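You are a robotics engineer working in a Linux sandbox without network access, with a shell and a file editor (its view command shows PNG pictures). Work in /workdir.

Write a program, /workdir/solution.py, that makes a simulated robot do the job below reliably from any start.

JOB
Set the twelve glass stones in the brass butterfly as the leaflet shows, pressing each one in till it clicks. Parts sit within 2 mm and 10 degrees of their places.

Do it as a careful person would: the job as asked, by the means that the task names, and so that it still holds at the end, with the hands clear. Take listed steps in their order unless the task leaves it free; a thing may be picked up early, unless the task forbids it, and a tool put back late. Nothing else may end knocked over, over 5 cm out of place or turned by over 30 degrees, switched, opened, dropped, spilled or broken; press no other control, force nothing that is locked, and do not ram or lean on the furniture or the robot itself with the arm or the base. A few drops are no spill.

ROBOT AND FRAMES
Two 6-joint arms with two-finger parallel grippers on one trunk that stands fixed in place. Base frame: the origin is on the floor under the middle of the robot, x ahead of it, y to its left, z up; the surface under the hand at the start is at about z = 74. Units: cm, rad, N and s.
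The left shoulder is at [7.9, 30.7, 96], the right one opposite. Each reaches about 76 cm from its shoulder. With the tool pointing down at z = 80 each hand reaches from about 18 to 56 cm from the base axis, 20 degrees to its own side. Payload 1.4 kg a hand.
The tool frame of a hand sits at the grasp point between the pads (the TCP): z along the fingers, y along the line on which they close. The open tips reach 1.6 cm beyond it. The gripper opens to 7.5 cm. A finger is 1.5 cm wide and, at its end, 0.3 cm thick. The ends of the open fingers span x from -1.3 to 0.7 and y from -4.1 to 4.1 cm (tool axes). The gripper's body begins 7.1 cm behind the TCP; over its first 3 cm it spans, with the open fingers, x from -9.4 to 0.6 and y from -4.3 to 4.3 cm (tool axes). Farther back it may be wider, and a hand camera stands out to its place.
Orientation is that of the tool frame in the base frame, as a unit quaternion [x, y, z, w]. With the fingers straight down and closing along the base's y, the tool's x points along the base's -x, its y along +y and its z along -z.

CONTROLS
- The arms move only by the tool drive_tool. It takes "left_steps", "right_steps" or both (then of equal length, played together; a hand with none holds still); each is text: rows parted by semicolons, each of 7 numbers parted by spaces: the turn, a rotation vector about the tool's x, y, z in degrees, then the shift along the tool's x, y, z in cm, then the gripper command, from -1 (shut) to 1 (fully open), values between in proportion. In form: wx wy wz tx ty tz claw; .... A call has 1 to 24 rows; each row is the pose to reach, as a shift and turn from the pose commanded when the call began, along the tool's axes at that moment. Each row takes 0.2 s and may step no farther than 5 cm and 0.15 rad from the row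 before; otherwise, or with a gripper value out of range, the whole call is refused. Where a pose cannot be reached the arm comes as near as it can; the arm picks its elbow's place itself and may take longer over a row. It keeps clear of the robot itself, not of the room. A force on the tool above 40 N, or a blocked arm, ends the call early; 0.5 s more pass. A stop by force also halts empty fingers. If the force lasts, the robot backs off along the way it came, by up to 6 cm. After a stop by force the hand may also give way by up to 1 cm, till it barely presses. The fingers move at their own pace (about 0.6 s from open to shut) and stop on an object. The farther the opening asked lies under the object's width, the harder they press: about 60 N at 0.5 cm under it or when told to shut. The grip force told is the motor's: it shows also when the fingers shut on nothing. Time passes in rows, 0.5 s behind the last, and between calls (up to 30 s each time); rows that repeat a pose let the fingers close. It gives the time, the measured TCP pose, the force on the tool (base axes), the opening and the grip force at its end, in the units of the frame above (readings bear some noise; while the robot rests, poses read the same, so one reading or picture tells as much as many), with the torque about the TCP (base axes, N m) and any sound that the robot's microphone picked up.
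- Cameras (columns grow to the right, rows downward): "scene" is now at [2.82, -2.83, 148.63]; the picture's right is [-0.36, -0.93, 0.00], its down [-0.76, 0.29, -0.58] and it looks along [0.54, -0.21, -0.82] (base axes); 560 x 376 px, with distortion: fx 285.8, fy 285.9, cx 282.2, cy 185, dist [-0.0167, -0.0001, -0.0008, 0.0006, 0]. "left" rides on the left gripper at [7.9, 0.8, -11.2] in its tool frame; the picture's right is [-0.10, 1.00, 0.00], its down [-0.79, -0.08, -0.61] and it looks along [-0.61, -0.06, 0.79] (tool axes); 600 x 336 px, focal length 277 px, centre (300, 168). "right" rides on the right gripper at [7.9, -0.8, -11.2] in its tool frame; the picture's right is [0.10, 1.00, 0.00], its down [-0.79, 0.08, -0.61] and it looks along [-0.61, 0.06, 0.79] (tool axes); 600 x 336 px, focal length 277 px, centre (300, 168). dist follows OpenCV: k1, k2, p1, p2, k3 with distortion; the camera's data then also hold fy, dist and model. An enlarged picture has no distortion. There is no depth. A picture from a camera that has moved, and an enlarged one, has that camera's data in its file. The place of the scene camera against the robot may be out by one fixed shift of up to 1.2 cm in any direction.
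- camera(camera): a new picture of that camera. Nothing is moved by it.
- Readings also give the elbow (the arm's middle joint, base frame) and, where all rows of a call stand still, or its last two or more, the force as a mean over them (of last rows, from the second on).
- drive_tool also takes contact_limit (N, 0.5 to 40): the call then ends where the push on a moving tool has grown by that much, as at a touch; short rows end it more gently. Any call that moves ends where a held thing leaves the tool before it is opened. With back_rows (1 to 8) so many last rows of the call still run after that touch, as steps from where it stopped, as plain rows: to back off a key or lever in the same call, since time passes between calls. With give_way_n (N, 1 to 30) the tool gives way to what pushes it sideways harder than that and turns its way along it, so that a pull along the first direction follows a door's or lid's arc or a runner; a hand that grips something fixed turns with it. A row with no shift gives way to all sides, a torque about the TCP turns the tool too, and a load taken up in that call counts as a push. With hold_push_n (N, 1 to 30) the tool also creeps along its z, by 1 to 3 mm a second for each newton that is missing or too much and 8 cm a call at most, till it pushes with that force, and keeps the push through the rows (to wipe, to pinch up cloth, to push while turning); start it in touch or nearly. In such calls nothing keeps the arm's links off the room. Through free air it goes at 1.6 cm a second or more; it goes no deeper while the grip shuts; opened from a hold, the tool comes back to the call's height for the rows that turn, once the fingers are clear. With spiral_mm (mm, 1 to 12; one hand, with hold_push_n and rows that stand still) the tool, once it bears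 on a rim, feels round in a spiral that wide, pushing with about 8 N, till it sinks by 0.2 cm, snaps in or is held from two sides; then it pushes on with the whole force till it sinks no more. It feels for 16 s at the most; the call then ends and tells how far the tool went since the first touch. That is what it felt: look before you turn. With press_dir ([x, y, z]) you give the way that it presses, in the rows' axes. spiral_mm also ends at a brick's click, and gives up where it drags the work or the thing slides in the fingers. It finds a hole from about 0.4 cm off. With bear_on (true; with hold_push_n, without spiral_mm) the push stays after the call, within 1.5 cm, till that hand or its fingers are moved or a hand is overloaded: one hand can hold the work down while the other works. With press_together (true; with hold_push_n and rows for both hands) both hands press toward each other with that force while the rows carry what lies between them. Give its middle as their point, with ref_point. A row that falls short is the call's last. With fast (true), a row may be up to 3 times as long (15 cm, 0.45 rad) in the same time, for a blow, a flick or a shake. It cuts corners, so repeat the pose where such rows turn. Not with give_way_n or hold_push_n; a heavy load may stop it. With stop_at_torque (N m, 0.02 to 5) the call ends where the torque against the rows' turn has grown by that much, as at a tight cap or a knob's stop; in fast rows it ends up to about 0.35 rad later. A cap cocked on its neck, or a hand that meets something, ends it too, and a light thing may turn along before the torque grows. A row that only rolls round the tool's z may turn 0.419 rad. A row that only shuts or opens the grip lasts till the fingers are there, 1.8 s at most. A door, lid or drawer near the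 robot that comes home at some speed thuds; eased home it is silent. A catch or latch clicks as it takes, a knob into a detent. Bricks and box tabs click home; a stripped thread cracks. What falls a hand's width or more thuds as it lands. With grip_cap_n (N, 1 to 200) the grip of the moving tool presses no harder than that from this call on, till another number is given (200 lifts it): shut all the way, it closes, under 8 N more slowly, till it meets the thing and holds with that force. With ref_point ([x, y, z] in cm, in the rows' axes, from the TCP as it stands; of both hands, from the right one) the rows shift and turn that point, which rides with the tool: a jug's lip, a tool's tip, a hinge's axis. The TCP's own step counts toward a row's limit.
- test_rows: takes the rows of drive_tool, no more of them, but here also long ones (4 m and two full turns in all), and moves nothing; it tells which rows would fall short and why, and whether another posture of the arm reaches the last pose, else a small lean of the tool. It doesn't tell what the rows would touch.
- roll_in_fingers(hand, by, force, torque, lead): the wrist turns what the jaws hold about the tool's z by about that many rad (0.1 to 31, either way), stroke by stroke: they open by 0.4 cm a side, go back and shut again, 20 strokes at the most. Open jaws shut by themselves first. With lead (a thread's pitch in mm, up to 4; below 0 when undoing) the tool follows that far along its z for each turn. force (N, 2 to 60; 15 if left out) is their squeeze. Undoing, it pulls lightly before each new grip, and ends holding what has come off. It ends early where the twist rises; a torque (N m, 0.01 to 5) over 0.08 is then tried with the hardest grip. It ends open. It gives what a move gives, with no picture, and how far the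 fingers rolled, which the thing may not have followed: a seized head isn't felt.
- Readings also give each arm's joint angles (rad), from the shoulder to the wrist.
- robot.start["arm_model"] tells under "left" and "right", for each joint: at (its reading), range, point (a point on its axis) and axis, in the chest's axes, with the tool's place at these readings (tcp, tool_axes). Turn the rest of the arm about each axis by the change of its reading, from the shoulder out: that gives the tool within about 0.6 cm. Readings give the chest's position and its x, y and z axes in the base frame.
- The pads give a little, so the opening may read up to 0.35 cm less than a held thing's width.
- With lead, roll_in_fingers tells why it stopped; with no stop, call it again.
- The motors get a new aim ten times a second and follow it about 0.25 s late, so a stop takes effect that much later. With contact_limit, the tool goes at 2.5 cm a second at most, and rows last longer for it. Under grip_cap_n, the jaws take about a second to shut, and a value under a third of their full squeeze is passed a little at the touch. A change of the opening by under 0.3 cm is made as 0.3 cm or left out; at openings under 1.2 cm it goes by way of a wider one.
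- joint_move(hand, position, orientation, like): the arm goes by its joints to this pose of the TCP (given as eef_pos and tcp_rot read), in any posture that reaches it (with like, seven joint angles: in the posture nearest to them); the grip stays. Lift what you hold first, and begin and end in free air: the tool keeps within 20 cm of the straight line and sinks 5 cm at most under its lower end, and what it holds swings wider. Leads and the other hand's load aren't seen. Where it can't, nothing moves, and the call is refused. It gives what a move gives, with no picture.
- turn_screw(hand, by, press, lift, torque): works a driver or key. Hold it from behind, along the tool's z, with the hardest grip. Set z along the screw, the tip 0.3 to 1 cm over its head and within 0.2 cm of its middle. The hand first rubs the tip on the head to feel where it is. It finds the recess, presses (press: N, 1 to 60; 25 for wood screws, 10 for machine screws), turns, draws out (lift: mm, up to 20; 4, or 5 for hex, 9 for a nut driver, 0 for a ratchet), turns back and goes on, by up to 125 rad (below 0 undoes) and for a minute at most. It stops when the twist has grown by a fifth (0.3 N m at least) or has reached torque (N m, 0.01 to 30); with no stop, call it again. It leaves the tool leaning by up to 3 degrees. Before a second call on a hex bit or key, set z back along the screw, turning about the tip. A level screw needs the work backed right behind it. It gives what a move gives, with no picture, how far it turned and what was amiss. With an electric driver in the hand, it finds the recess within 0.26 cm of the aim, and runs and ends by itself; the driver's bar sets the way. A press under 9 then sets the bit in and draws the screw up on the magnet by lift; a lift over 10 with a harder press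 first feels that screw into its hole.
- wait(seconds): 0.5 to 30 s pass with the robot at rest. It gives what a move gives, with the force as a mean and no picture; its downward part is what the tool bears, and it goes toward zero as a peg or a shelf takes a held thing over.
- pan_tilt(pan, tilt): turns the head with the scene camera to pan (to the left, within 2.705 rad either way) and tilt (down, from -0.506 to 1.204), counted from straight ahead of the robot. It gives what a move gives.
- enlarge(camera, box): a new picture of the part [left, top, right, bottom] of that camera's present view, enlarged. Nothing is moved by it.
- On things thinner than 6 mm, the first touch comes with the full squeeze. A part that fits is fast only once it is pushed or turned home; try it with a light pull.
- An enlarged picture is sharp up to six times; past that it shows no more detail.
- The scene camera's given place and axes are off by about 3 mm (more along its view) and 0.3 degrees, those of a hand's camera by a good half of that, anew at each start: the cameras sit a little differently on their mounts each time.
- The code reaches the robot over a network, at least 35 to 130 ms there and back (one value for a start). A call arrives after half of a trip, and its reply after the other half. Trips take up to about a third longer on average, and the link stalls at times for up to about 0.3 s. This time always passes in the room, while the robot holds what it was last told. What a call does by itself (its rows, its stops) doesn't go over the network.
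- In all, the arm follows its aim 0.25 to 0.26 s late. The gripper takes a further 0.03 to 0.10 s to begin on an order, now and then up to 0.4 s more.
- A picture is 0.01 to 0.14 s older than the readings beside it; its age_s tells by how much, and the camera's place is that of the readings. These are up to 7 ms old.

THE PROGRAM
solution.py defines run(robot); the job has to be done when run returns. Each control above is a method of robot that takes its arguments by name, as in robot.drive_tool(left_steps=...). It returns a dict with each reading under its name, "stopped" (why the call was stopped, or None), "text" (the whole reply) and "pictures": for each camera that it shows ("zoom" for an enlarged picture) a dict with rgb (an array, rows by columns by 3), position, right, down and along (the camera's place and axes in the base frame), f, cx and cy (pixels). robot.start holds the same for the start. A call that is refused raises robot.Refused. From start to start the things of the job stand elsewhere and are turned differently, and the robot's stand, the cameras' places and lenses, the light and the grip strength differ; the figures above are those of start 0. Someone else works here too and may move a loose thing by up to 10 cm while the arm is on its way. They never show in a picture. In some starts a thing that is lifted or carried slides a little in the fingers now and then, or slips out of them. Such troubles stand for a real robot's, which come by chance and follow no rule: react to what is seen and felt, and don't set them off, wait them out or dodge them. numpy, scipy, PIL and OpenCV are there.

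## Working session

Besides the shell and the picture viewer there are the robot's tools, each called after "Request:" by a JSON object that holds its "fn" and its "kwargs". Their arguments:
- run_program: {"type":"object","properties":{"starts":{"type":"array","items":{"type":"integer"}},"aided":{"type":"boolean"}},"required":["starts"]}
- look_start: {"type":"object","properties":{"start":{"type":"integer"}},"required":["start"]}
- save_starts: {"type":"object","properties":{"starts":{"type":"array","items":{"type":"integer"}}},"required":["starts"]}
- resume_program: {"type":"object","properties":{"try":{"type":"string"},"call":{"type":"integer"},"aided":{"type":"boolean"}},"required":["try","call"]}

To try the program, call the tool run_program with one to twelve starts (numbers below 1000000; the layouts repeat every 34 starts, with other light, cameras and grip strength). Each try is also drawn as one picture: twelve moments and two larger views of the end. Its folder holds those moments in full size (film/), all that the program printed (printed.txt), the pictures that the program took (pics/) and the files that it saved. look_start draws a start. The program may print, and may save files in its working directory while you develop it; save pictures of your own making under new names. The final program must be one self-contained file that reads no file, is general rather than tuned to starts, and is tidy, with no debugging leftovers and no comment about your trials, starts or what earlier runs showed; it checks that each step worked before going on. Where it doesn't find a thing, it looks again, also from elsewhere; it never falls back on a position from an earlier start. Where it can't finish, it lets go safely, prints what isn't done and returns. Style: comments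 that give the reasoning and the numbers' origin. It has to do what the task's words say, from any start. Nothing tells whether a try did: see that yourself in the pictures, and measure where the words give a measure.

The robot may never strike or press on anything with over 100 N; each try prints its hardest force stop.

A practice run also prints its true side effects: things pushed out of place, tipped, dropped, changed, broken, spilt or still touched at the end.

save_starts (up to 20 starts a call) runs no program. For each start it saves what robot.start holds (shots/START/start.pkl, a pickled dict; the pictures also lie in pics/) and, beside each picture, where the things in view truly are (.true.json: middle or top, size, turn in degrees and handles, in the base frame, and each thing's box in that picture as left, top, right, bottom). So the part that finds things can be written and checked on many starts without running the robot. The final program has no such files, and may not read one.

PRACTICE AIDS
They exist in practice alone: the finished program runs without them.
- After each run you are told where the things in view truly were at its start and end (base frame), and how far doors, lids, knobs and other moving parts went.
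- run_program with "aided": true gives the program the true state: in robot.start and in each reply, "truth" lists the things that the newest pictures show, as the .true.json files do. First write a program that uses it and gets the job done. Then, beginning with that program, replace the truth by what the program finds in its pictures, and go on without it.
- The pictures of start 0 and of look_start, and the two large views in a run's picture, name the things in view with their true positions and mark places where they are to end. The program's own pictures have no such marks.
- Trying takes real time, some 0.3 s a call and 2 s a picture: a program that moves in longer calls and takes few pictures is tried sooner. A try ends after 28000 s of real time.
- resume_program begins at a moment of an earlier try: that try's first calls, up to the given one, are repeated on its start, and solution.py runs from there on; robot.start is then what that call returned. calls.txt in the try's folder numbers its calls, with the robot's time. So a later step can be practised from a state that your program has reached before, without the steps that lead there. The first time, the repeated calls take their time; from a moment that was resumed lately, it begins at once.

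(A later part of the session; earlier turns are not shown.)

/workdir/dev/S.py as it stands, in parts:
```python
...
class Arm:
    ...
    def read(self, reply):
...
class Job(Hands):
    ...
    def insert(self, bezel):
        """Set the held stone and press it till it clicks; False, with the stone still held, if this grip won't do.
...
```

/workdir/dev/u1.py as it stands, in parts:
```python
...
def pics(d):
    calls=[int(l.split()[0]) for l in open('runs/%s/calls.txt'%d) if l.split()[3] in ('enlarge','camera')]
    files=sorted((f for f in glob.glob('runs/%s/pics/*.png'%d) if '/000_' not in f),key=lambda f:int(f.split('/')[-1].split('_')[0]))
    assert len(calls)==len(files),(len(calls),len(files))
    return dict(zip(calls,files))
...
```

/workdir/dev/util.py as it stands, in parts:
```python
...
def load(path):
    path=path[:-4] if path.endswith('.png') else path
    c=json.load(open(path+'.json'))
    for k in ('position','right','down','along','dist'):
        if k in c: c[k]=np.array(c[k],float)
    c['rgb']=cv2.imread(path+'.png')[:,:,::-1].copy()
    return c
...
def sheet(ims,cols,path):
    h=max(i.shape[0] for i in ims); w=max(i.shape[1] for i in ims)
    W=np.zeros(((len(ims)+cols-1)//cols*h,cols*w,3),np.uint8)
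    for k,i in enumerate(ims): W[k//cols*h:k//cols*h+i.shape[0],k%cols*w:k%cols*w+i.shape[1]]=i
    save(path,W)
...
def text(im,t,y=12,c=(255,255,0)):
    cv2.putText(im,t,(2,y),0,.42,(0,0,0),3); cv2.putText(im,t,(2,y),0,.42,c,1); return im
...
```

Request:
{"fn": "resume_program", "kwargs": {"try": "033_start119", "call": 604, "aided": true}}

```text
start 119: the program ran to its end; ended at 989 s after 1 calls; force stops 0; side effects: fly stone11 is still touched; picture: runs/039_start119/film.png
truly, at the start (base frame, cm): brass butterfly middle [55.9, -7.1, 74.3], turned -95.0 degrees; oval purple stone middle [35.0, -34.6, 74.7], turned -155.0 degrees; long black stone middle [53.3, -14.7, 75.0], turned 139.0 degrees; large round blue stone middle [52.9, 12.8, 74.7], turned 160.0 degrees; large round blue stone middle [60.2, -27.3, 74.7], turned 10.0 degrees; square pink stone middle [46.9, -11.5, 75.0], turned -30.0 degrees; square pink stone middle [40.3, -6.7, 75.5], turned -16.0 degrees; medium round red stone middle [45.9, -7.8, 74.9], turned 37.0 degrees; medium round red stone middle [27.4, -3.3, 74.7], turned -168.0 degrees; six-sided green stone middle [42.4, -2.6, 74.7], turned -147.0 degrees; six-sided green stone middle [56.7, -5.2, 75.0], turned 161.0 degrees; small round white stone middle [27.2, -10.7, 74.7], turned -100.0 degrees; small round white stone middle [36.5, -4.3, 75.5], turned -77.0 degrees; brass candle holder middle [38.7, 22.5, 75.6], turned -90.0 degrees; daisy figure middle [44.7, 22.5, 77.1], turned -90.0 degrees; brass candle holder middle [38.7, 27.8, 75.6], turned -90.0 degrees
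truly, at the end (base frame, cm): brass butterfly middle [52.3, -5.3, 74.3], turned -82.0 degrees; oval purple stone middle [54.5, -5.0, 75.0], turned -82.0 degrees; long black stone middle [49.6, -5.8, 75.0], turned 98.0 degrees; large round blue stone middle [54.7, 0.3, 75.0], turned 143.0 degrees; large round blue stone middle [56.2, -10.0, 75.0], turned 31.0 degrees; square pink stone middle [57.1, 4.8, 75.1], turned 7.0 degrees; medium round red stone middle [53.3, 4.2, 75.0], turned -38.0 degrees; medium round red stone middle [56.0, -14.2, 75.0], turned 75.0 degrees; six-sided green stone middle [49.4, -10.2, 75.0], turned -83.0 degrees; six-sided green stone middle [48.1, -1.5, 75.1], turned 158.0 degrees; small round white stone middle [46.7, -13.0, 75.0], turned 143.0 degrees; small round white stone middle [44.7, 0.4, 75.0], turned -83.0 degrees; beige bead board middle [34.7, -8.0, 74.4], turned -90.0 degrees; butterfly leaflet middle [79.2, -9.8, 87.3], turned -87.0 degrees; brass candle holder middle [38.7, 38.4, 75.6], turned -90.0 degrees; daisy figure middle [44.7, 22.5, 77.1], turned -90.0 degrees
truly, parts that move: pink mailer left inner wall turns from 90 (shut) to 0 (open) degrees: -0 at the start, -0 to -0 on the way, -0 at the end; pink mailer left wall top turns from 90 (shut) to 0 (open) degrees: -0 at the start, -0 to -0 on the way, -0 at the end; pink mailer left outer wall turns from 90 (shut) to 0 (open) degrees: -0 at the start, -0 to -0 on the way, -0 at the end; pink mailer left front ear turns from 90 (shut) to 0 (open) degrees: -0 at the start, -0 to -0 on the way, -0 at the end; pink mailer front wall turns from 90 (shut) to 0 (open) degrees: 0 at the start, 0 to 0 on the way, 0 at the end; pink mailer left lid wing turns from 90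 (shut) to 0 (open) degrees: 0 at the start, 0 to 0 on the way, 0 at the end
[45.67, -12.03, 76.66] [-0.148, 0.965, 0.055, 0.211] F [0.4, 0.3, 19.8] T [0.05, -0.18, -0.01] w 1.26 heard None
3.00 times; it has an f, cx and cy of its own
     brass butterfly [52.3, -5.3, 74.3] -82.0 tilt 0 [73.9, 74.8]
     small round white stone [46.7, -13.0, 75.0] 143.0 tilt 1 [74.3, 75.7]
     small round white stone [44.7, 0.4, 75.0] -83.0 tilt 0 [74.3, 75.7]
```

```bash
cd /workdir && cat > dev/u11.py <<'EOF'
import pickle,glob,collections,sys
for f in sorted(glob.glob('runs/*/log.pkl')):
    if int(f.split('/')[1][:3])<15: continue
    L=pickle.load(open(f,'rb')); c=collections.Counter((n,str(r.get('heard'))) for n,k,r,p in L if r.get('heard') or 'heard' in r.get('text',''))
    txt=open(f.replace('log.pkl','printed.txt')).read()
    print(f.split('/')[1],dict(c),'noclick',txt.count('clicked False'),'click',txt.count('clicked True'))
EOF
python3 dev/u11.py | tail -90
```

```text
015_start0 {('drive_tool', 'snap'): 12} noclick 0 click 12
015_start27 {('drive_tool', 'snap'): 11} noclick 0 click 11
015_start3 {('drive_tool', 'snap'): 11} noclick 0 click 11
015_start9 {('drive_tool', 'snap'): 12} noclick 0 click 12
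017_start19 {('drive_tool', 'snap'): 9, ('drive_tool', 'thud, thud'): 1} noclick 0 click 9
017_start27 {('drive_tool', 'snap'): 12} noclick 0 click 12
017_start3 {('drive_tool', 'snap'): 12} noclick 0 click 12
017_start5 {('drive_tool', 'snap'): 12} noclick 0 click 12
019_start10 {('drive_tool', 'snap'): 12} noclick 0 click 12
019_start17 {('drive_tool', 'snap'): 12} noclick 4 click 12
019_start19 {('drive_tool', 'snap'): 12} noclick 0 click 12
019_start26 {('drive_tool', 'snap'): 12} noclick 2 click 12
019_start29 {('drive_tool', 'snap'): 12} noclick 0 click 12
019_start30 {('drive_tool', 'snap'): 12} noclick 2 click 12
019_start6 {('drive_tool', 'snap'): 12} noclick 11 click 12
019_start8 {('drive_tool', 'snap'): 12} noclick 0 click 12
021_start10 {} noclick 0 click 0
021_start17 {} noclick 0 click 0
022_start0 {('drive_tool', 'snap'): 12} noclick 0 click 12
022_start1 {('drive_tool', 'snap'): 12} noclick 0 click 12
022_start10 {('drive_tool', 'snap'): 12} noclick 0 click 12
022_start17 {('drive_tool', 'snap'): 12} noclick 0 click 12
022_start2 {('drive_tool', 'snap'): 12} noclick 2 click 12
022_start26 {('drive_tool', 'snap'): 12} noclick 0 click 12
022_start4 {('drive_tool', 'snap'): 12} noclick 0 click 12
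022_start6 {('drive_tool', 'snap'): 12} noclick 0 click 12
023_start11 {('drive_tool', 'snap'): 12} noclick 0 click 12
023_start12 {('drive_tool', 'snap'): 12} noclick 0 click 12
023_start13 {('drive_tool', 'snap'): 12} noclick 0 click 12
023_start14 {('drive_tool', 'snap'): 12} noclick 2 click 12
023_start15 {('drive_tool', 'snap'): 12} noclick 2 click 12
023_start16 {('drive_tool', 'snap'): 12} noclick 0 click 12
023_start7 {('drive_tool', 'snap'): 12} noclick 0 click 12
023_start9 {('drive_tool', 'snap'): 12} noclick 0 click 12
024_start18 {('drive_tool', 'snap'): 12} noclick 0 click 12
024_start20 {('drive_tool', 'snap'): 12} noclick 1 click 12
024_start21 {('drive_tool', 'snap'): 12} noclick 3 click 12
024_start22 {('drive_tool', 'snap'): 12} noclick 5 click 12
024_start23 {('drive_tool', 'snap'): 12} noclick 0 click 12
024_start24 {('drive_tool', 'snap'): 12} noclick 0 click 12
024_start25 {('drive_tool', 'snap'): 12} noclick 0 click 12
024_start28 {('drive_tool', 'snap'): 12} noclick 1 click 12
025_start19 {('drive_tool', 'snap'): 12} noclick 0 click 12
025_start27 {('drive_tool', 'snap'): 12} noclick 0 click 12
025_start29 {('drive_tool', 'snap'): 12} noclick 0 click 12
025_start3 {('drive_tool', 'snap'): 12} noclick 0 click 12
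025_start31 {('drive_tool', 'snap'): 12} noclick 0 click 12
025_start32 {('drive_tool', 'snap'): 12} noclick 0 click 12
025_start33 {('drive_tool', 'snap'): 12} noclick 0 click 12
025_start5 {('drive_tool', 'snap'): 12} noclick 2 click 12
032_start107 {('drive_tool', 'snap'): 12} noclick 2 click 12
032_start108 {('drive_tool', 'snap'): 12} noclick 2 click 12
032_start221 {('drive_tool', 'snap'): 12} noclick 0 click 12
032_start235 {('drive_tool', 'snap'): 12} noclick 0 click 12
032_start248 {('drive_tool', 'snap'): 11} noclick 0 click 11
032_start259 {('drive_tool', 'snap'): 12} noclick 0 click 12
032_start272 {('drive_tool', 'snap'): 12} noclick 0 click 12
032_start287 {('drive_tool', 'snap'): 12} noclick 0 click 12
```

```bash
cd /workdir && for f in runs/02[2-5]*/printed.txt runs/032*/printed.txt; do grep -H -B9 -A3 "clicked False" $f | grep -E "worked|press 22|clicked|held|TRUE|lead" | cut -d/ -f2- | sed 's/printed.txt//' | cut -c1-170; done | head -130; sed -n 262,280p src/60_job.py; sed -n 240,262p src/60_job.py
```

```text
022_start2/-#69    lead 219 slope 0.15 doubt 0.25
022_start2/-#75    worked [-0.07  0.02  0.33]
022_start2/-#78    press 22 False [-4.9, -0.6, 25.0] [-0.76 -0.34 -0.27]
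022_start2/:#79   attempt 0 clicked False
022_start2/-#82   held [0. 0. 0.] rot [0. 0. 0.] score 1.02
022_start2/-#82    lead 129 slope 0.15 doubt 0.25
022_start2/-#405    lead 206 slope 0.20 doubt 0.25
022_start2/-#410    worked [-0.07  0.1   0.32]
022_start2/-#413    press 22 False [0.8, 1.1, 24.8] [-0.77 -0.22 -0.25]
022_start2/:#414   attempt 0 clicked False
022_start2/-#417   held [0. 0. 0.] rot [0. 0. 0.] score 0.96
022_start2/-#417    lead 147 slope 0.20 doubt 0.42
023_start14/-#386    lead 243 slope 0.20 doubt 0.25
023_start14/-#391    worked [0.17 0.06 0.38]
023_start14/-#394    press 22 False [-2.2, -1.6, 23.8] [-0.52 -0.63 -0.98]
023_start14/:#395   attempt 0 clicked False
023_start14/-#398   held [0. 0. 0.] rot [0. 0. 0.] score 0.57
023_start14/-#398    lead 244 slope 0.20 doubt 0.25
023_start14/-#404    worked [ 0.09 -0.06  0.27]
023_start14/-#407    press 22 False [-2.7, -1.9, 24.6] [-0.63 -0.73 -0.98]
023_start14/:#408   attempt 1 clicked False
023_start14/-#411   held [0. 0. 0.] rot [0. 0. 0.] score 0.60
023_start14/-#411    lead 243 slope 0.20 doubt 0.25
023_start15/-#48    lead 210 slope 0.15 doubt 0.25
023_start15/-#57    worked [0.06 0.11 0.47]
023_start15/-#60    press 22 False [0.3, -0.2, 22.0] [-0.66 -0.11 -0.35]
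023_start15/:#61   attempt 0 clicked False
023_start15/-#64   held [-0.49 -0.    0.11] rot [0. 9. 0.] score 1.23
023_start15/-#64    lead 120 slope 0.15 doubt 0.25
023_start15/-#70    worked [ 0.07 -0.01  0.53]
023_start15/-#73    press 22 False [0.8, 1.1, 22.0] [-0.53  0.05 -0.62]
023_start15/:#74   attempt 1 clicked False
023_start15/-#86  found black [33.66 -2.31 75.2 ] tilt 1 score 0.92 rival 0.61 TRUE [33.8 -2.7 75.5] 0
024_start20/-#95    lead 208 slope 0.15 doubt 0.25
024_start20/-#101    worked [-0.08  0.16  0.46]
024_start20/-#104    press 22 False [0.2, 0.1, 23.2] [-0.55 -0.12 -0.2 ]
024_start20/:#105   attempt 0 clicked False
024_start20/-#108   held [-0.03 -0.   -0.02] rot [ 0. -7.  0.] score 1.20
024_start20/-#108    lead 118 slope 0.15 doubt 0.25
024_start21/-#169    lead 175 slope 0.20 doubt 0.42
024_start21/-#176    worked [-0.31  0.01  0.34]
024_start21/-#179    press 22 False [-0.4, -0.1, 23.2] [-1.03  0.16 -0.59]
024_start21/:#180   attempt 0 clicked False
024_start21/-#183   held [ 0.01 -0.    0.03] rot [-2. -2.  1.] score 0.45
024_start21/-#183    lead 175 slope 0.20 doubt 0.41
024_start21/-#189    worked [-0.42 -0.25  0.01]
024_start21/-#192    press 22 False [-2.8, -1.0, 23.1] [-1.03  0.03 -0.82]
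024_start21/:#193   attempt 1 clicked False
024_start21/-#196   held [-0.03  0.01  0.04] rot [-4. -3. -0.] score 0.94
024_start21/-#196    lead 264 slope 0.20 doubt 0.25
024_start21/-#203    worked [-0.04  0.17  0.28]
024_start21/-#206    press 22 False [-1.9, 0.2, 21.9] [-0.76  0.26 -0.7 ]
024_start21/:#208   attempt 2 clicked False
024_start21/-#219  found purple [ 40.26 -23.89  74.4 ] tilt 1 score 1.23 rival 0.77 TRUE [ 39.7 -23.7  75.5] 0
024_start22/-#272    lead 146 slope 0.20 doubt 0.25
024_start22/-#277    worked [-0.17 -0.    0.17]
024_start22/-#280    press 22 False [-3.5, -0.3, 23.1] [-0.38 -0.08 -0.64]
024_start22/:#281   attempt 0 clicked False
024_start22/-#284   held [0. 0. 0.] rot [0. 0. 0.] score 1.46
024_start22/-#284    lead 146 slope 0.20 doubt 0.25
024_start22/-#292    worked [-0.32 -0.08  0.  ]
024_start22/-#295    press 22 False [0.3, -0.9, 20.7] [-0.44 -0.13 -0.77]
024_start22/:#296   attempt 1 clicked False
024_start22/-#299   held [0. 0. 0.] rot [0. 0. 0.] score 1.33
024_start22/-#299    lead 236 slope 0.20 doubt 0.25
024_start22/-#304    worked [-0.42 -0.05  0.04]
024_start22/-#307    press 22 False [3.4, -2.8, 22.6] [-0.5  -0.29 -0.77]
024_start22/:#309   attempt 2 clicked False
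024_start22/-#312   held [0. 0. 0.] rot [0. 0. 0.] score 1.36
024_start22/-#312    lead 55 slope 0.20 doubt 0.25
024_start22/-#321    worked [0.66 0.44 0.39]
024_start22/-#324    press 22 False [1.1, 1.8, 22.4] [ 0.64  0.24 -0.37]
024_start22/:#326   attempt 3 clicked False
024_start22/-#329   held [0. 0. 0.] rot [0. 0. 0.] score 1.10
024_start22/-#329    lead 55 slope 0.20 doubt 0.25
024_start22/-#338    worked [0.61 0.38 0.47]
024_start22/-#341    press 22 False [-1.5, 0.5, 22.4] [ 0.69  0.18 -0.41]
024_start22/:#344   attempt 4 clicked False
024_start22/-#355  found pink [32.37 -5.85 74.7 ] tilt 1 score 0.86 rival 0.55 TRUE [31.6 -5.4 75.5] 0
024_start28/-#465    lead 209 slope 0.20 doubt 0.25
024_start28/-#471    worked [-0.06  0.13  0.5 ]
024_start28/-#474    press 22 False [0.4, 0.7, 24.5] [-0.52 -0.04 -0.03]
024_start28/:#475   attempt 0 clicked False
024_start28/-#478   held [0. 0. 0.] rot [0. 0. 0.] score 1.08
024_start28/-#478    lead 149 slope 0.20 doubt 0.31
025_start5/-#110    lead 185 slope 0.15 doubt 0.25
025_start5/-#117    worked [-0.1  -0.26  0.39]
025_start5/-#120    press 22 False [-3.3, -3.4, 23.6] [-0.75 -0.69 -0.42]
025_start5/:#121   attempt 0 clicked False
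025_start5/-#124   held [ 0.01 -0.   -0.05] rot [-0. -3.  0.] score 1.15
025_start5/-#124    lead 186 slope 0.15 doubt 0.25
025_start5/-#132    worked [-0.46 -0.06  0.24]
025_start5/-#135    press 22 False [-1.9, 0.1, 23.5] [-0.96 -0.55 -0.42]
025_start5/:#136   attempt 1 clicked False
032_start107/-#188    lead 179 slope 0.20 doubt 0.40
032_start107/-#193    worked [-0.04 -0.22  0.4 ]
032_start107/-#196    press 22 False [0.5, 0.7, 25.0] [-0.76 -0.48 -0.4 ]
032_start107/:#197   attempt 0 clicked False
032_start107/-#200   held [0. 0. 0.] rot [0. 0. 0.] score 0.16
032_start107/-#200    lead 156 slope 0.20 doubt 0.25
032_start107/-#207    worked [-0.1  -0.22  0.35]
032_start107/-#210    press 22 False [-2.5, -1.8, 24.4] [-0.84 -0.49 -0.45]
032_start107/:#211   attempt 1 clicked False
032_start108/-#673    lead 182 slope 0.20 doubt 0.43
032_start108/-#680    worked [-0.28  0.15  0.02]
032_start108/-#683    press 22 False [2.2, 0.0, 21.4] [-0.93  0.2  -1.09]
032_start108/:#684   attempt 0 clicked False
032_start108/-#687   held [0. 0. 0.] rot [0. 0. 0.] score 0.91
032_start108/-#687    lead 160 slope 0.20 doubt 0.41
032_start108/-#696    worked [-0.48  0.12 -0.16]
032_start108/-#699    press 22 False [1.6, 1.0, 21.3] [-1.16  0.19 -1.27]
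032_start108/:#700   attempt 1 clicked False

    def check_load(self, view, benefit):
        """Make sure that the stone is still held, and see where it now sits in the fingers."""
        arm, stone, held = self.load
        if arm.width < 1:   # the narrowest stone is 1.3 cm wide
            raise Trouble(f'the {stone.shape.kind} stone has slipped out')
        seen, score = self.see_held(arm, stone.shape, held, view, benefit)
        note('  held', rel(held, seen), 'score %.2f' % score)
        if score > .4:
            self.load = arm, stone, seen

    def put_down(self, then=None):
        """Put the held stone on a free spot, as nearly upright as the hand can lean."""
        arm, stone, held = self.load
        shape, relief, fingers = stone.shape, self.relief(stone), hand_points(arm.width, arm.width + PLAY)
        for lean in sorted(LEANS, key=lambda lean: unrest(shape, held, lean)):
            upright = tilt_of(hand_turn(0, lean) @ held.R) < 35
            options = []
            for cost, spot in self.resting_places(arm, stone, then if upright and then else arm):
            pose = fresh
        else:
            raise Trouble(f'the views of the {shape.kind} stone disagree')
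        if len(shape.twins) < 16:   # a round stone's heading matters too little to follow it
            tool = tool.turned(Z * rotvec(again.R @ pose.R.T)[2], pose(GIRDLE))
        # Distance comes only from apparent size, so along the line of sight the two views have equal say.
        shift, ray = again(GIRDLE) - pose(GIRDLE), unit(pose(GIRDLE) - view.pose.p)
        tool = tool.moved(shift - (shift @ ray) * ray / 2 + stone.low * Z)
        arm.line(tool, .4)
        arm.settle(arm.off_body(tool))
        held = arm.pose.inv @ tool @ held
        held.p[1] -= held(MIDDLE)[1]   # the closing fingers centre it
        arm.grip(0)
        note('  width %.2f' % arm.width, arm.pose(TIP) - tool(TIP))
        # The pads give, so the opening reads up to 0.35 cm less than the stone's width.
        if not -.45 < arm.width - shape.width(held.R[1]) < .2:
            raise Trouble(f'the fingers did not take the {shape.kind} stone squarely')
        self.load, stone.taken = (arm, stone, held), tool
        arm.line(arm.pose.moved(Z * 2.5))
        self.check_load(arm.look((arm.pose @ held)(MIDDLE), 3), -1)
        stone.low = np.clip(stone.low + .8 * tool.R[2] @ (self.load[2](MIDDLE) - held(MIDDLE)), -.2, .4)
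        return True
```

Request:
{"fn": "resume_program", "kwargs": {"try": "033_start119", "call": 601, "aided": true}}

```text
start 119: the program ran to its end; ended at 985 s after 1 calls; force stops 0; side effects: fly stone11 is still touched; picture: runs/040_start119/film.png
truly, at the start (base frame, cm): brass butterfly middle [55.9, -7.1, 74.3], turned -95.0 degrees; oval purple stone middle [35.0, -34.6, 74.7], turned -155.0 degrees; long black stone middle [53.3, -14.7, 75.0], turned 139.0 degrees; large round blue stone middle [52.9, 12.8, 74.7], turned 160.0 degrees; large round blue stone middle [60.2, -27.3, 74.7], turned 10.0 degrees; square pink stone middle [46.9, -11.5, 75.0], turned -30.0 degrees; square pink stone middle [40.3, -6.7, 75.5], turned -16.0 degrees; medium round red stone middle [45.9, -7.8, 74.9], turned 37.0 degrees; medium round red stone middle [27.4, -3.3, 74.7], turned -168.0 degrees; six-sided green stone middle [42.4, -2.6, 74.7], turned -147.0 degrees; six-sided green stone middle [56.7, -5.2, 75.0], turned 161.0 degrees; small round white stone middle [27.2, -10.7, 74.7], turned -100.0 degrees; small round white stone middle [36.5, -4.3, 75.5], turned -77.0 degrees; brass candle holder middle [38.7, 22.5, 75.6], turned -90.0 degrees; daisy figure middle [44.7, 22.5, 77.1], turned -90.0 degrees; brass candle holder middle [38.7, 27.8, 75.6], turned -90.0 degrees
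truly, at the end (base frame, cm): brass butterfly middle [52.4, -5.3, 74.3], turned -82.0 degrees; oval purple stone middle [54.5, -5.0, 75.0], turned -81.0 degrees; long black stone middle [49.6, -5.8, 75.0], turned 98.0 degrees; large round blue stone middle [54.8, 0.3, 75.0], turned 144.0 degrees; large round blue stone middle [56.3, -10.0, 75.0], turned 32.0 degrees; square pink stone middle [57.1, 4.8, 75.1], turned 7.0 degrees; medium round red stone middle [53.4, 4.2, 75.0], turned -38.0 degrees; medium round red stone middle [56.1, -14.2, 75.0], turned 75.0 degrees; six-sided green stone middle [49.5, -10.2, 75.0], turned -82.0 degrees; six-sided green stone middle [48.2, -1.5, 75.1], turned 158.0 degrees; small round white stone middle [46.7, -13.1, 75.1], turned 143.0 degrees; small round white stone middle [44.7, 0.4, 75.0], turned -83.0 degrees; beige bead board middle [34.7, -8.0, 74.4], turned -90.0 degrees; butterfly leaflet middle [79.2, -9.8, 87.3], turned -87.0 degrees; brass candle holder middle [38.7, 38.4, 75.6], turned -90.0 degrees; daisy figure middle [44.7, 22.5, 77.1], turned -90.0 degrees
truly, parts that move: pink mailer left inner wall turns from 90 (shut) to 0 (open) degrees: -0 at the start, -0 to -0 on the way, -0 at the end; pink mailer left wall top turns from 90 (shut) to 0 (open) degrees: -0 at the start, -0 to -0 on the way, -0 at the end; pink mailer left outer wall turns from 90 (shut) to 0 (open) degrees: -0 at the start, -0 to -0 on the way, -0 at the end; pink mailer left front ear turns from 90 (shut) to 0 (open) degrees: -0 at the start, -0 to -0 on the way, -0 at the end; pink mailer front wall turns from 90 (shut) to 0 (open) degrees: 0 at the start, 0 to 0 on the way, 0 at the end; pink mailer left lid wing turns from 90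 (shut) to 0 (open) degrees: 0 at the start, 0 to 0 on the way, 0 at the end
[46.13, -12.16, 77.33] [-0.146, 0.964, 0.053, 0.216] F [-2.9, -0.6, 4.2] T [-0.02, 0.01, -0.04] w 1.26 heard None
3.00 times; it has an f, cx and cy of its own
     brass butterfly [52.4, -5.3, 74.3] -82.0 tilt 0 [73.9, 74.8]
     small round white stone [46.7, -13.1, 75.1] 143.0 tilt 1 [74.4, 75.8]
     small round white stone [44.7, 0.4, 75.0] -83.0 tilt 0 [74.3, 75.7]
```

```bash
cd /workdir && sed -n 1,75p src/30_stones.py; cat src/35_fingers.py
```

```text
# ---------------------------------------------------------------- seeing the stones

# Every stone has the same profile, measured in close pictures: (height, share of the full plan).
TALL = 1.4
TIERS = [(0, .88), (.14, 1), (.98, 1), (1.23, .84), (TALL, .56)]
MIDDLE = Z * TALL / 2
OVER = Pose(rot(np.pi * X), TALL * Z)   # a stone turned onto its crown
# Hue and its spread (degrees), then the saturations between which a pixel comes to count as coloured.
# They are read off pictures of the stones, and kept wide for the cameras' colour casts.
HUES = {'blue': (222, 32, .2, .4), 'purple': (290, 40, .15, .3), 'pink': (343, 26, .18, .3),
        'red': (0, 20, .4, .55), 'green': (120, 55, .18, .33)}


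def likeness(kind, rgb, ground):
    """How much each pixel looks like this kind of stone (0 to 1); ground is the surroundings' brightness."""
    hue, strength, value = np.moveaxis(cv2.cvtColor(np.float32(rgb), cv2.COLOR_RGB2HSV), -1, 0)
    if kind == 'black':
        return ramp(value / ground, .7, .45) * ramp(strength, .75, .5)
    if kind == 'white':
        return ramp(strength, .5, .3) * ramp(value / ground, .4, .7)
    middle, width, pale, strong = HUES[kind]
    return ramp(np.abs((hue - middle + 180) % 360 - 180), width, .6 * width) * ramp(strength, pale, strong)


def contrast(rgb):
    """Colours on a log scale, so that a step counts alike in light and shade; the offset tames the grain."""
    return 1.36 * np.log(rgb + 60)


class Shape:
    """A stone's shape, its origin in the middle of its flat foot, and the ways to find it in a view.

    Glass takes on the look of its surroundings, so the pose comes from the edges between facets.
    """

    def __init__(self, kind):
        self.kind, self.plan = kind, PLANS[kind]
        n = len(self.plan)
        self.period = 2 * np.pi / (2 if kind in ('black', 'purple') else n)
        self.twins = [Pose(rot(Z * turn)) for turn in np.arange(0, 6.28, self.period)]
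        self.corners = np.concatenate([lifted(self.plan * size, z) for z, size in TIERS])
        self.radius = norm(self.plan).max()
        # Where the pads can take it: across opposite sides; the oval only across its two axes.
        self.sides = lifted(side_normals(rectangle(1, 1) if kind == 'purple' else self.plan), 0)
        top = len(self.corners) - n
        faces = [list(range(n))[::-1], list(range(top, top + n))]   # foot and crown, then the facets between
        faces += [[t + i, t + (i + 1) % n, t + n + (i + 1) % n, t + n + i]
                  for t in range(0, top, n) for i in range(n)]
        a, b, c = self.corners[[f[:3] for f in faces]].transpose(1, 0, 2)
        self.normals = unit(np.cross(b - a, c - a))
        self.levels = dot(self.normals, a)
        edges = {}
        for k, face in enumerate(faces):
            for ends in zip(face, face[1:] + face[:1]):
                edges.setdefault(tuple(sorted(ends)), []).append(k)
        self.ends, self.faces = self.corners[list(edges)], np.array(list(edges.values()))
        span = self.ends[:, 1] - self.ends[:, 0]
        counts = np.maximum(np.round(norm(span) / .28), 1).astype(int)   # one on the smallest stone's sides
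        self.edge = np.repeat(np.arange(len(span)), counts)
        share = np.concatenate([(np.arange(k) + .5) / k for k in counts])
        self.points = self.ends[self.edge, 0] + share[:, None] * span[self.edge]
        self.tangents = unit(span)[self.edge]

    def width(self, direction):
        return np.ptp(self.corners @ direction)

    def facing(self, eye):
        """For each edge, how many of its two faces look at eye: 1 on the silhouette, 2 inside it."""
        return (self.normals @ eye > self.levels)[self.faces].sum(1)

    def scan(self, view, pose, reach, shown):
        """Seek steps in colour; on the silhouette those count most that have the stone's colour only inside."""
        seen = self.facing(pose.inv(view.pose.p))[self.edge]


# ---------------------------------------------------------------- seeing the fingers

TIP = np.array([.65, 0, 1.6])   # the corner of the finger's end on the camera's side (tool frame)


def see_fingers(views, width):
    """The tool's true pose in the frame of these hand views, from the dark outline of the fingertips.

    The outline, as measured in the hand's pictures, is each finger's slanting back and its end. Only a shift
    is sought, of about the 0.2 cm by which a camera may sit off its given place; a turn passes for the wrist's.
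    """
    points, tangents, outward = [], [], []
    for side in (-1, 1):
        back = np.linspace([TIP[0], width / 2 + .31, 1.2], [TIP[0], width / 2 + .66, -1.1], 12)
        end = np.linspace([TIP[0], width / 2 + .06, 1.39], [TIP[0], width / 2 + .18, 1.39], 6)
        for line, out in ((back, side * Y), (end, Z)):
            points += list(line * [1, side, 1])
            tangents += [unit(line[1] - line[0]) * [1, side, 1]] * len(line)
            outward += [out] * len(line)
    pose = Pose()
    for reach in (.5, .4, .3, .15, .1):
        scans = [Scan(view, pose, *map(np.array, (points, tangents, outward)), reach) for view in views]
        for scan in scans:
            light = scan.colours.mean(-1)
            step = Scan.rise(light)
            scan.choose(step, ramp(step / (light[:, :-4] + 20), .1, .6))
        pose = align(scans, pose, Pose(), firm(.001, .25), TIP)
    return pose
```

```bash
cd /workdir && cat > dev/u12.py <<'EOF'
import pickle,glob,re,numpy as np
from scipy.spatial.transform import Rotation as Ro
for f in sorted(glob.glob('runs/*/log.pkl')):
    if int(f.split('/')[1][:3])<22: continue
    L=pickle.load(open(f,'rb')); txt=open(f.replace('log.pkl','printed.txt')).read()
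    for m in re.finditer(r'#(\d+)   attempt (\d) clicked False',txt):
        n=int(m.group(1)); w=re.findall(r'worked (\[.*?\])',txt[:m.start()])[-1]; kind=re.findall(r'== bezel \d+ (\w+)',txt[:m.start()])[-1]
        a=L[n-1]; b=next(l for l in L[n:] if l[0]=='drive_tool'); side=[k for k in b[1] if k.endswith('_steps')][0][:-6]
        last=np.array(b[1][side+'_steps'].split(';')[-1].split(),float); R=Ro.from_quat(a[2][side+'_tcp_rot']).as_matrix()
        print(f.split('/')[1],n,kind,m.group(2),w,'cmd dz %.2f'%(R@last[3:6])[2],'dz %.2f'%(b[2][side+'_eef_pos'][2]-a[2][side+'_eef_pos'][2]),'F',a[2][side+'_force'],b[2][side+'_force'])
EOF
python3 dev/u12.py
```

```text
022_start2 79 black 0 [-0.07  0.02  0.33] cmd dz 2.32 dz 0.42 F [5.0, 1.5, 0.7] [-0.9, -0.1, -0.8]
022_start2 414 green 0 [-0.07  0.1   0.32] cmd dz 2.26 dz 0.22 F [-7.1, -0.7, 1.3] [-0.3, -0.7, -2.1]
023_start14 395 green 0 [0.17 0.06 0.38] cmd dz 3.10 dz 0.13 F [4.1, 3.0, 1.4] [0.0, -0.6, -2.1]
023_start14 408 green 1 [ 0.09 -0.06  0.27] cmd dz 2.87 dz 0.45 F [-2.5, -2.3, 1.6] [1.9, 1.5, -3.1]
023_start15 61 black 0 [0.06 0.11 0.47] cmd dz 2.45 dz 0.64 F [0.4, 0.9, 1.0] [-1.2, -0.6, -1.7]
023_start15 74 black 1 [ 0.07 -0.01  0.53] cmd dz 5.08 dz 3.01 F [-1.1, -0.6, 2.3] [1.7, 0.5, -1.8]
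024_start20 105 black 0 [-0.08  0.16  0.46] cmd dz 2.07 dz 0.90 F [2.6, 0.7, 2.6] [-1.7, -1.9, -0.9]
024_start21 180 purple 0 [-0.31  0.01  0.34] cmd dz 2.85 dz 0.35 F [-1.0, -0.3, 3.6] [0.3, 0.1, -3.7]
024_start21 193 purple 1 [-0.42 -0.25  0.01] cmd dz 2.82 dz 0.60 F [-3.0, -0.9, 5.0] [2.4, 0.2, -2.2]
024_start21 208 purple 2 [-0.04  0.17  0.28] cmd dz 5.10 dz 2.69 F [2.0, -0.3, 5.2] [4.4, 1.5, -2.5]
024_start22 281 pink 0 [-0.17 -0.    0.17] cmd dz 2.44 dz 0.25 F [-3.3, 0.7, 1.5] [-1.8, -0.1, -1.9]
024_start22 296 pink 1 [-0.32 -0.08  0.  ] cmd dz 2.08 dz 0.26 F [0.0, -0.3, 1.8] [5.3, -1.1, -1.1]
024_start22 309 pink 2 [-0.42 -0.05  0.04] cmd dz 2.27 dz 0.30 F [-4.3, 0.7, 2.8] [5.1, -0.8, -2.9]
024_start22 326 pink 3 [0.66 0.44 0.39] cmd dz 0.90 dz 0.49 F [1.7, -0.8, 0.0] [-6.5, 2.3, 1.6]
024_start22 344 pink 4 [0.61 0.38 0.47] cmd dz 3.81 dz 1.68 F [3.8, -2.1, 0.9] [6.4, -1.3, -3.0]
024_start28 475 green 0 [-0.06  0.13  0.5 ] cmd dz 2.04 dz 0.33 F [4.2, 0.1, 2.3] [-4.5, -1.1, -1.0]
025_start5 121 black 0 [-0.1  -0.26  0.39] cmd dz 2.51 dz 0.41 F [-4.0, -4.3, 2.6] [-0.1, 0.0, -1.7]
025_start5 136 black 1 [-0.46 -0.06  0.24] cmd dz 3.53 dz 1.52 F [-1.9, -2.3, 2.0] [2.4, 1.5, -2.5]
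032_start107 197 blue 0 [-0.04 -0.22  0.4 ] cmd dz 2.44 dz 0.33 F [-1.8, -1.3, 0.7] [1.9, 0.3, -1.4]
032_start107 211 blue 1 [-0.1  -0.22  0.35] cmd dz 3.51 dz 0.91 F [1.3, 1.0, 1.9] [0.7, -0.7, -2.2]
032_start108 684 white 0 [-0.28  0.15  0.02] cmd dz 3.36 dz 0.76 F [6.4, 0.6, 3.2] [0.4, 0.2, -1.0]
032_start108 700 white 1 [-0.48  0.12 -0.16] cmd dz 6.63 dz 4.04 F [-4.7, -0.6, 3.1] [-5.1, 0.0, -1.6]
```

```bash
cd /workdir && cat > dev/u13.py <<'EOF'
import glob,re,numpy as np,collections
A=[]
for f in sorted(glob.glob('runs/*/printed.txt')):
    if not 22<=int(f.split('/')[1][:3])<=32: continue
    txt=open(f).read()
    for m in re.finditer(r'#(\d+)   attempt (\d) clicked (\w+)',txt):
        k=txt.rfind('worked',0,m.start()); w=np.array(re.match(r'worked \[(.*?)\]',txt[k:]).group(1).split(),float)
        P=re.findall(r'press (\d+) (\w+)',txt[k:m.start()]); kind=re.findall(r'== bezel \d+ (\w+)',txt[:m.start()])[-1]
        A.append((m.group(3)=='True',w[2],int(P[-1][0]) if P else 0,kind,f.split('/')[1]))
z=np.array([a[1] for a in A if a[0]]); print(len(z),np.percentile(z,[0,1,5,25,50,75,90,95,99,100]).round(2))
print(sorted(round(a[1],2) for a in A if not a[0]))
print(collections.Counter(a[2] for a in A if a[0]))
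for F in (10,16,22): print(F,np.percentile([a[1] for a in A if a[0] and a[2]==F] or [0],[5,50,95]).round(2))
print([(a[3],a[4],a[1]) for a in A if a[0] and a[2]>=22])
EOF
python3 dev/u13.py; sed -n 75,204p src/30_stones.py
```

```text
479 [-0.12 -0.04 -0.01  0.07  0.12  0.16  0.2   0.22  0.27  0.28]
[np.float64(-0.16), np.float64(0.0), np.float64(0.01), np.float64(0.02), np.float64(0.04), np.float64(0.17), np.float64(0.24), np.float64(0.27), np.float64(0.28), np.float64(0.32), np.float64(0.33), np.float64(0.34), np.float64(0.35), np.float64(0.38), np.float64(0.39), np.float64(0.39), np.float64(0.4), np.float64(0.46), np.float64(0.47), np.float64(0.47), np.float64(0.5), np.float64(0.53)]
Counter({16: 384, 10: 93, 22: 2})
10 [0.01 0.13 0.23]
16 [-0.01  0.12  0.22]
22 [-0.02  0.02  0.05]
[('red', '032_start107', np.float64(0.05)), ('blue', '032_start248', np.float64(-0.02))]
        seen = self.facing(pose.inv(view.pose.p))[self.edge]
        keep = (seen == 1 if reach > .2 else seen > 0) & shown   # from afar, inner edges only mislead
        outward = self.normals[self.faces[self.edge[keep]]].sum(1)
        scan = Scan(view, pose, self.points[keep], self.tangents[keep], outward, reach)
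        scan.silhouette = seen[keep] == 1
        step = norm(Scan.rise(contrast(scan.colours)))
        like = likeness(self.kind, scan.colours, view.ground)
        inside = np.maximum.accumulate(like[:, ::-1], 1)[:, ::-1]
        bounds = .5 + .5 * inside[:, :-4] - .4 * like[:, 4:] * (self.kind != 'white')
        return scan.choose(step, ramp(step, .02, .2) ** .5 * np.where(scan.silhouette[:, None], bounds, .6))

    def fit(self, view, pose, reaches, firmness, shown=True):
        """The pose near this one that suits the view, and a score: about 1 if true, under 0.4 by chance.

        The score is the edge strength right on the model's edges less that beside them.
        """
        prior = pose
        for reach in reaches:
            pose = align([self.scan(view, pose, reach, shown)], pose, prior, firmness, MIDDLE)
        scan = self.scan(view, pose, .12, shown)
        merit = np.maximum(scan.merit[:, 1:-1], .8 * np.maximum(scan.merit[:, 2:], scan.merit[:, :-2]))
        gain = merit[:, 12] - merit[:, np.r_[4:9, 16:21]].mean(1)
        return pose, np.sum(gain * view.holds(scan.pixels)) / max(scan.silhouette.sum(), 8)

    def colour(self, view, pose, lenient=False):
        """How much of the stone's inner part, lying like this, has the stone's colour.

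        Black can take on the hue of what it mirrors, so leniently anything dark passes for it.
        """
        rgb = view.sample(view.project(pose(self.points * .8 + MIDDLE * .2))[None])
        if lenient and self.kind == 'black':
            rgb[:] = rgb.max(-1, keepdims=True)
        return likeness(self.kind, rgb, view.ground).mean()

    def rated(self, view, fit):
        """Black shows few edges of its own, so a fit is marked down where it takes in the ground beside it."""
        return fit[0], fit[1] * (ramp(self.colour(view, fit[0]), 0, .9) if self.kind == 'black' else 1)

    def refit(self, view, pose):
        """The pose and score in a new view, whose place may be some millimetres out against the last one's."""
        shifts = np.random.default_rng(0).normal(0, .2, (12, 3))
        fits = [self.fit(view, pose, (.4, .3, .2, .12, .08, .06), firm(.08, .5))]
        fits += [self.fit(view, pose.moved(shift), (.2, .12, .08, .06), firm(.04, .3)) for shift in shifts]
        return max((self.rated(view, fit) for fit in fits), key=lambda fit: fit[1] + .1 * (fit[0] is fits[0][0]))

    def attitudes(self):
        """Orientations by their tilt, close enough together for a fit to do the rest.

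        Most stones lie upright or lean on a rim or edge, so small tilts are covered most finely.
        """
        turns = np.linspace(0, self.period, round(self.period / (11 * DEG)), endpoint=False)
        for tilt, count in ((0, 1), (16, 6), (32, 10), (50, 12), (70, 14), (90, 20), (135, 8), (180, 1)):
            yield [rot(Z * heading) @ rot(Y * tilt * DEG) @ rot(Z * turn)
                   for heading in np.linspace(0, 2 * np.pi, count, endpoint=False) for turn in turns]

    def template(self, view, pose, zoom):
        """The stone as edge directions and area, drawn round its middle with zoom times the view's scale."""
        half = int((self.radius + .8) * view.scale(pose(MIDDLE)) * zoom)
        image = np.zeros((2 * half + 1, 2 * half + 1, 3), np.float32)
        ends = (view.project(pose(self.ends)) - view.project(pose(MIDDLE))) * zoom + half
        seen = self.facing(pose.inv(view.pose.p))
        d = ends[:, 1] - ends[:, 0]
        doubled = 2 * np.arctan2(d[:, 0], -d[:, 1])
        for sort, weight in ((2, .25), (1, 1)):   # inner edges are fainter than the silhouette
            for (a, b), t in zip(np.int32(ends[seen == sort] * 16), doubled[seen == sort]):
                cv2.line(image, a, b, (weight * np.cos(t), weight * np.sin(t), 0), 1, cv2.LINE_8, 4)
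        area = np.zeros(image.shape[:2], np.float32)
        cv2.fillConvexPoly(area, cv2.convexHull(np.int32(ends.reshape(-1, 2) * 16)), 1, cv2.LINE_8, 4)
        ring = cv2.dilate(area, np.ones((5, 5))) - area
        image[..., :2] /= norm(d[seen == 1]).sum()
        image[..., 2] = (area / area.sum() - ring / ring.sum()) * (.3 if self.kind == 'white' else 1)
        return image

    def evidence(self, rgb):
        """What templates are matched with: the direction (doubled) of colour edges, and the likeness."""
        smooth = cv2.GaussianBlur(contrast(rgb), (0, 0), .8)
        gx, gy = (cv2.Sobel(smooth, -1, *axes) / 8 for axes in ((1, 0), (0, 1)))
        power = dot(gx, gx) + dot(gy, gy) + .03 ** 2   # slopes under 0.03 are grain
        return np.dstack([(dot(gx, gx) - dot(gy, gy)) / power, 2 * dot(gx, gy) / power,
                          likeness(self.kind, rgb, np.percentile(rgb.max(-1), 60))]).astype(np.float32)

    def guesses(self, view, near, within, fineness):
        """The three best template matches of each tilt, at fineness pixels a cm."""
        pixel, zoom = view.project(near), fineness / view.scale(near)
        side = 2 * int((within + self.radius + .85) * fineness) + 3
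        warp = np.c_[np.eye(2) * zoom, side // 2 - pixel * zoom]
        evidence = self.evidence(cv2.warpAffine(cv2.GaussianBlur(view.rgb, (0, 0), .35 / zoom), warp,
                                                (side, side), borderMode=cv2.BORDER_REPLICATE))
        for attitudes in self.attitudes():
            matches = []
            for R in attitudes:
                template = self.template(view, Pose(R, near - R @ MIDDLE), zoom)
                match = cv2.matchTemplate(evidence, template, cv2.TM_CCORR)
                _, best, _, place = cv2.minMaxLoc(match)
                middle = view.on_level(pixel + (np.array(place) - len(match) // 2) / zoom, near[2])
                matches.append((best, Pose(R, middle - R @ MIDDLE)))
            yield from (pose for _, pose in sorted(matches, key=lambda match: -match[0])[:3])

    def find(self, view, near, within):
        """The pose and score of a stone whose middle is within so many cm of near, however it lies.

        Reflections make many false fits, so the best ones are shaken and turned over to see if they hold.
        """
        def rank(fit):   # upright is the likeliest, which settles a near tie
            return -fit[1] - .03 * (fit[0].R[2, 2] > .995)

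        fits, chance, loose = [], np.random.default_rng(0), firm(.15, [1, 1, .5])
        for fineness in (12, 20):
            for pose in self.guesses(view, near, within, fineness):
                fits += [self.rated(view, self.fit(view, pose, reaches, loose))
                         for reaches in ((.3, .21, .15, .1, .07), (.15, .1, .07))]
            for i in range(40):
                pose = sorted(fits, key=rank)[chance.integers(1 + (40 - i) // 5)][0]
                if i % 5 == 4:
                    pose = pose @ Pose(rot(np.pi * (X, Y)[i % 2]), TALL * Z)
                pose = pose.turned(chance.normal(0, .1, 3), pose(MIDDLE))
                pose = pose.moved(view.pose.R @ chance.normal(0, [.07, .07, .5]))
                fits.append(self.rated(view, self.fit(view, pose, (.18, .12, .08, .07), loose)))
            near, within = min(fits, key=rank)[0](MIDDLE), .35
        return min(fits, key=rank)

    def identify(self, view, near, within):
        """How sure the best reading is, and its pose: it has to beat both chance and itself turned over.

        Chance does better for white, whose colour is also that of the table, of paper and of the candles.
        """
        pose, score = self.find(view, near, within)
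        rival = max(.65 if self.kind == 'white' else .4, self.refit(view, pose @ OVER)[1])
        note(' found', self.kind, pose(MIDDLE), 'tilt %.0f score %.2f rival %.2f' % (tilt_of(pose.R), score, rival), truth(self, self.kind, pose(MIDDLE)))
        return score - rival, pose
```

```bash
cd /workdir && n=$(grep joint_move runs/033_start123/calls.txt | head -1 | cut -d' ' -f1); echo $n; sed -n "$((n-22)),$((n+8))p" runs/033_start123/calls.txt | tr '\n' ';'; python3 - <<EOF
import sys; sys.path.insert(0,'dev')
from u1 import *
pm=pics('033_start123'); ks=[k for k in sorted(pm) if k<$n][-7:]+[k for k in sorted(pm) if k>$n][:2]
ims=[]
for k in ks:
    im=load(pm[k])['rgb']; ims.append(text(cv2.resize(im,(450,int(450*im.shape[0]/im.shape[1])),interpolation=cv2.INTER_AREA),str(k)))
sheet(ims,3,'v/a.png')
EOF
```

```text
299
277 432.4 s drive_tool;278 432.4 s enlarge;279 432.5 s enlarge;280 434.9 s drive_tool;281 434.9 s enlarge;282 435.0 s enlarge;283 436.7 s drive_tool;284 438.1 s drive_tool;285 443.5 s drive_tool;286 444.9 s drive_tool;287 446.2 s drive_tool;288 447.6 s drive_tool;289 449.8 s drive_tool;290 451.8 s drive_tool;291 451.9 s enlarge;292 451.9 s enlarge;293 454.3 s drive_tool;294 454.3 s enlarge;295 454.4 s enlarge;296 456.0 s drive_tool;297 461.4 s drive_tool;298 462.8 s drive_tool;299 463.6 s joint_move;300 464.9 s drive_tool;301 466.1 s drive_tool;302 468.1 s drive_tool;303 469.2 s drive_tool;304 474.6 s drive_tool;305 477.4 s drive_tool;306 477.4 s enlarge;307 477.5 s enlarge;
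```

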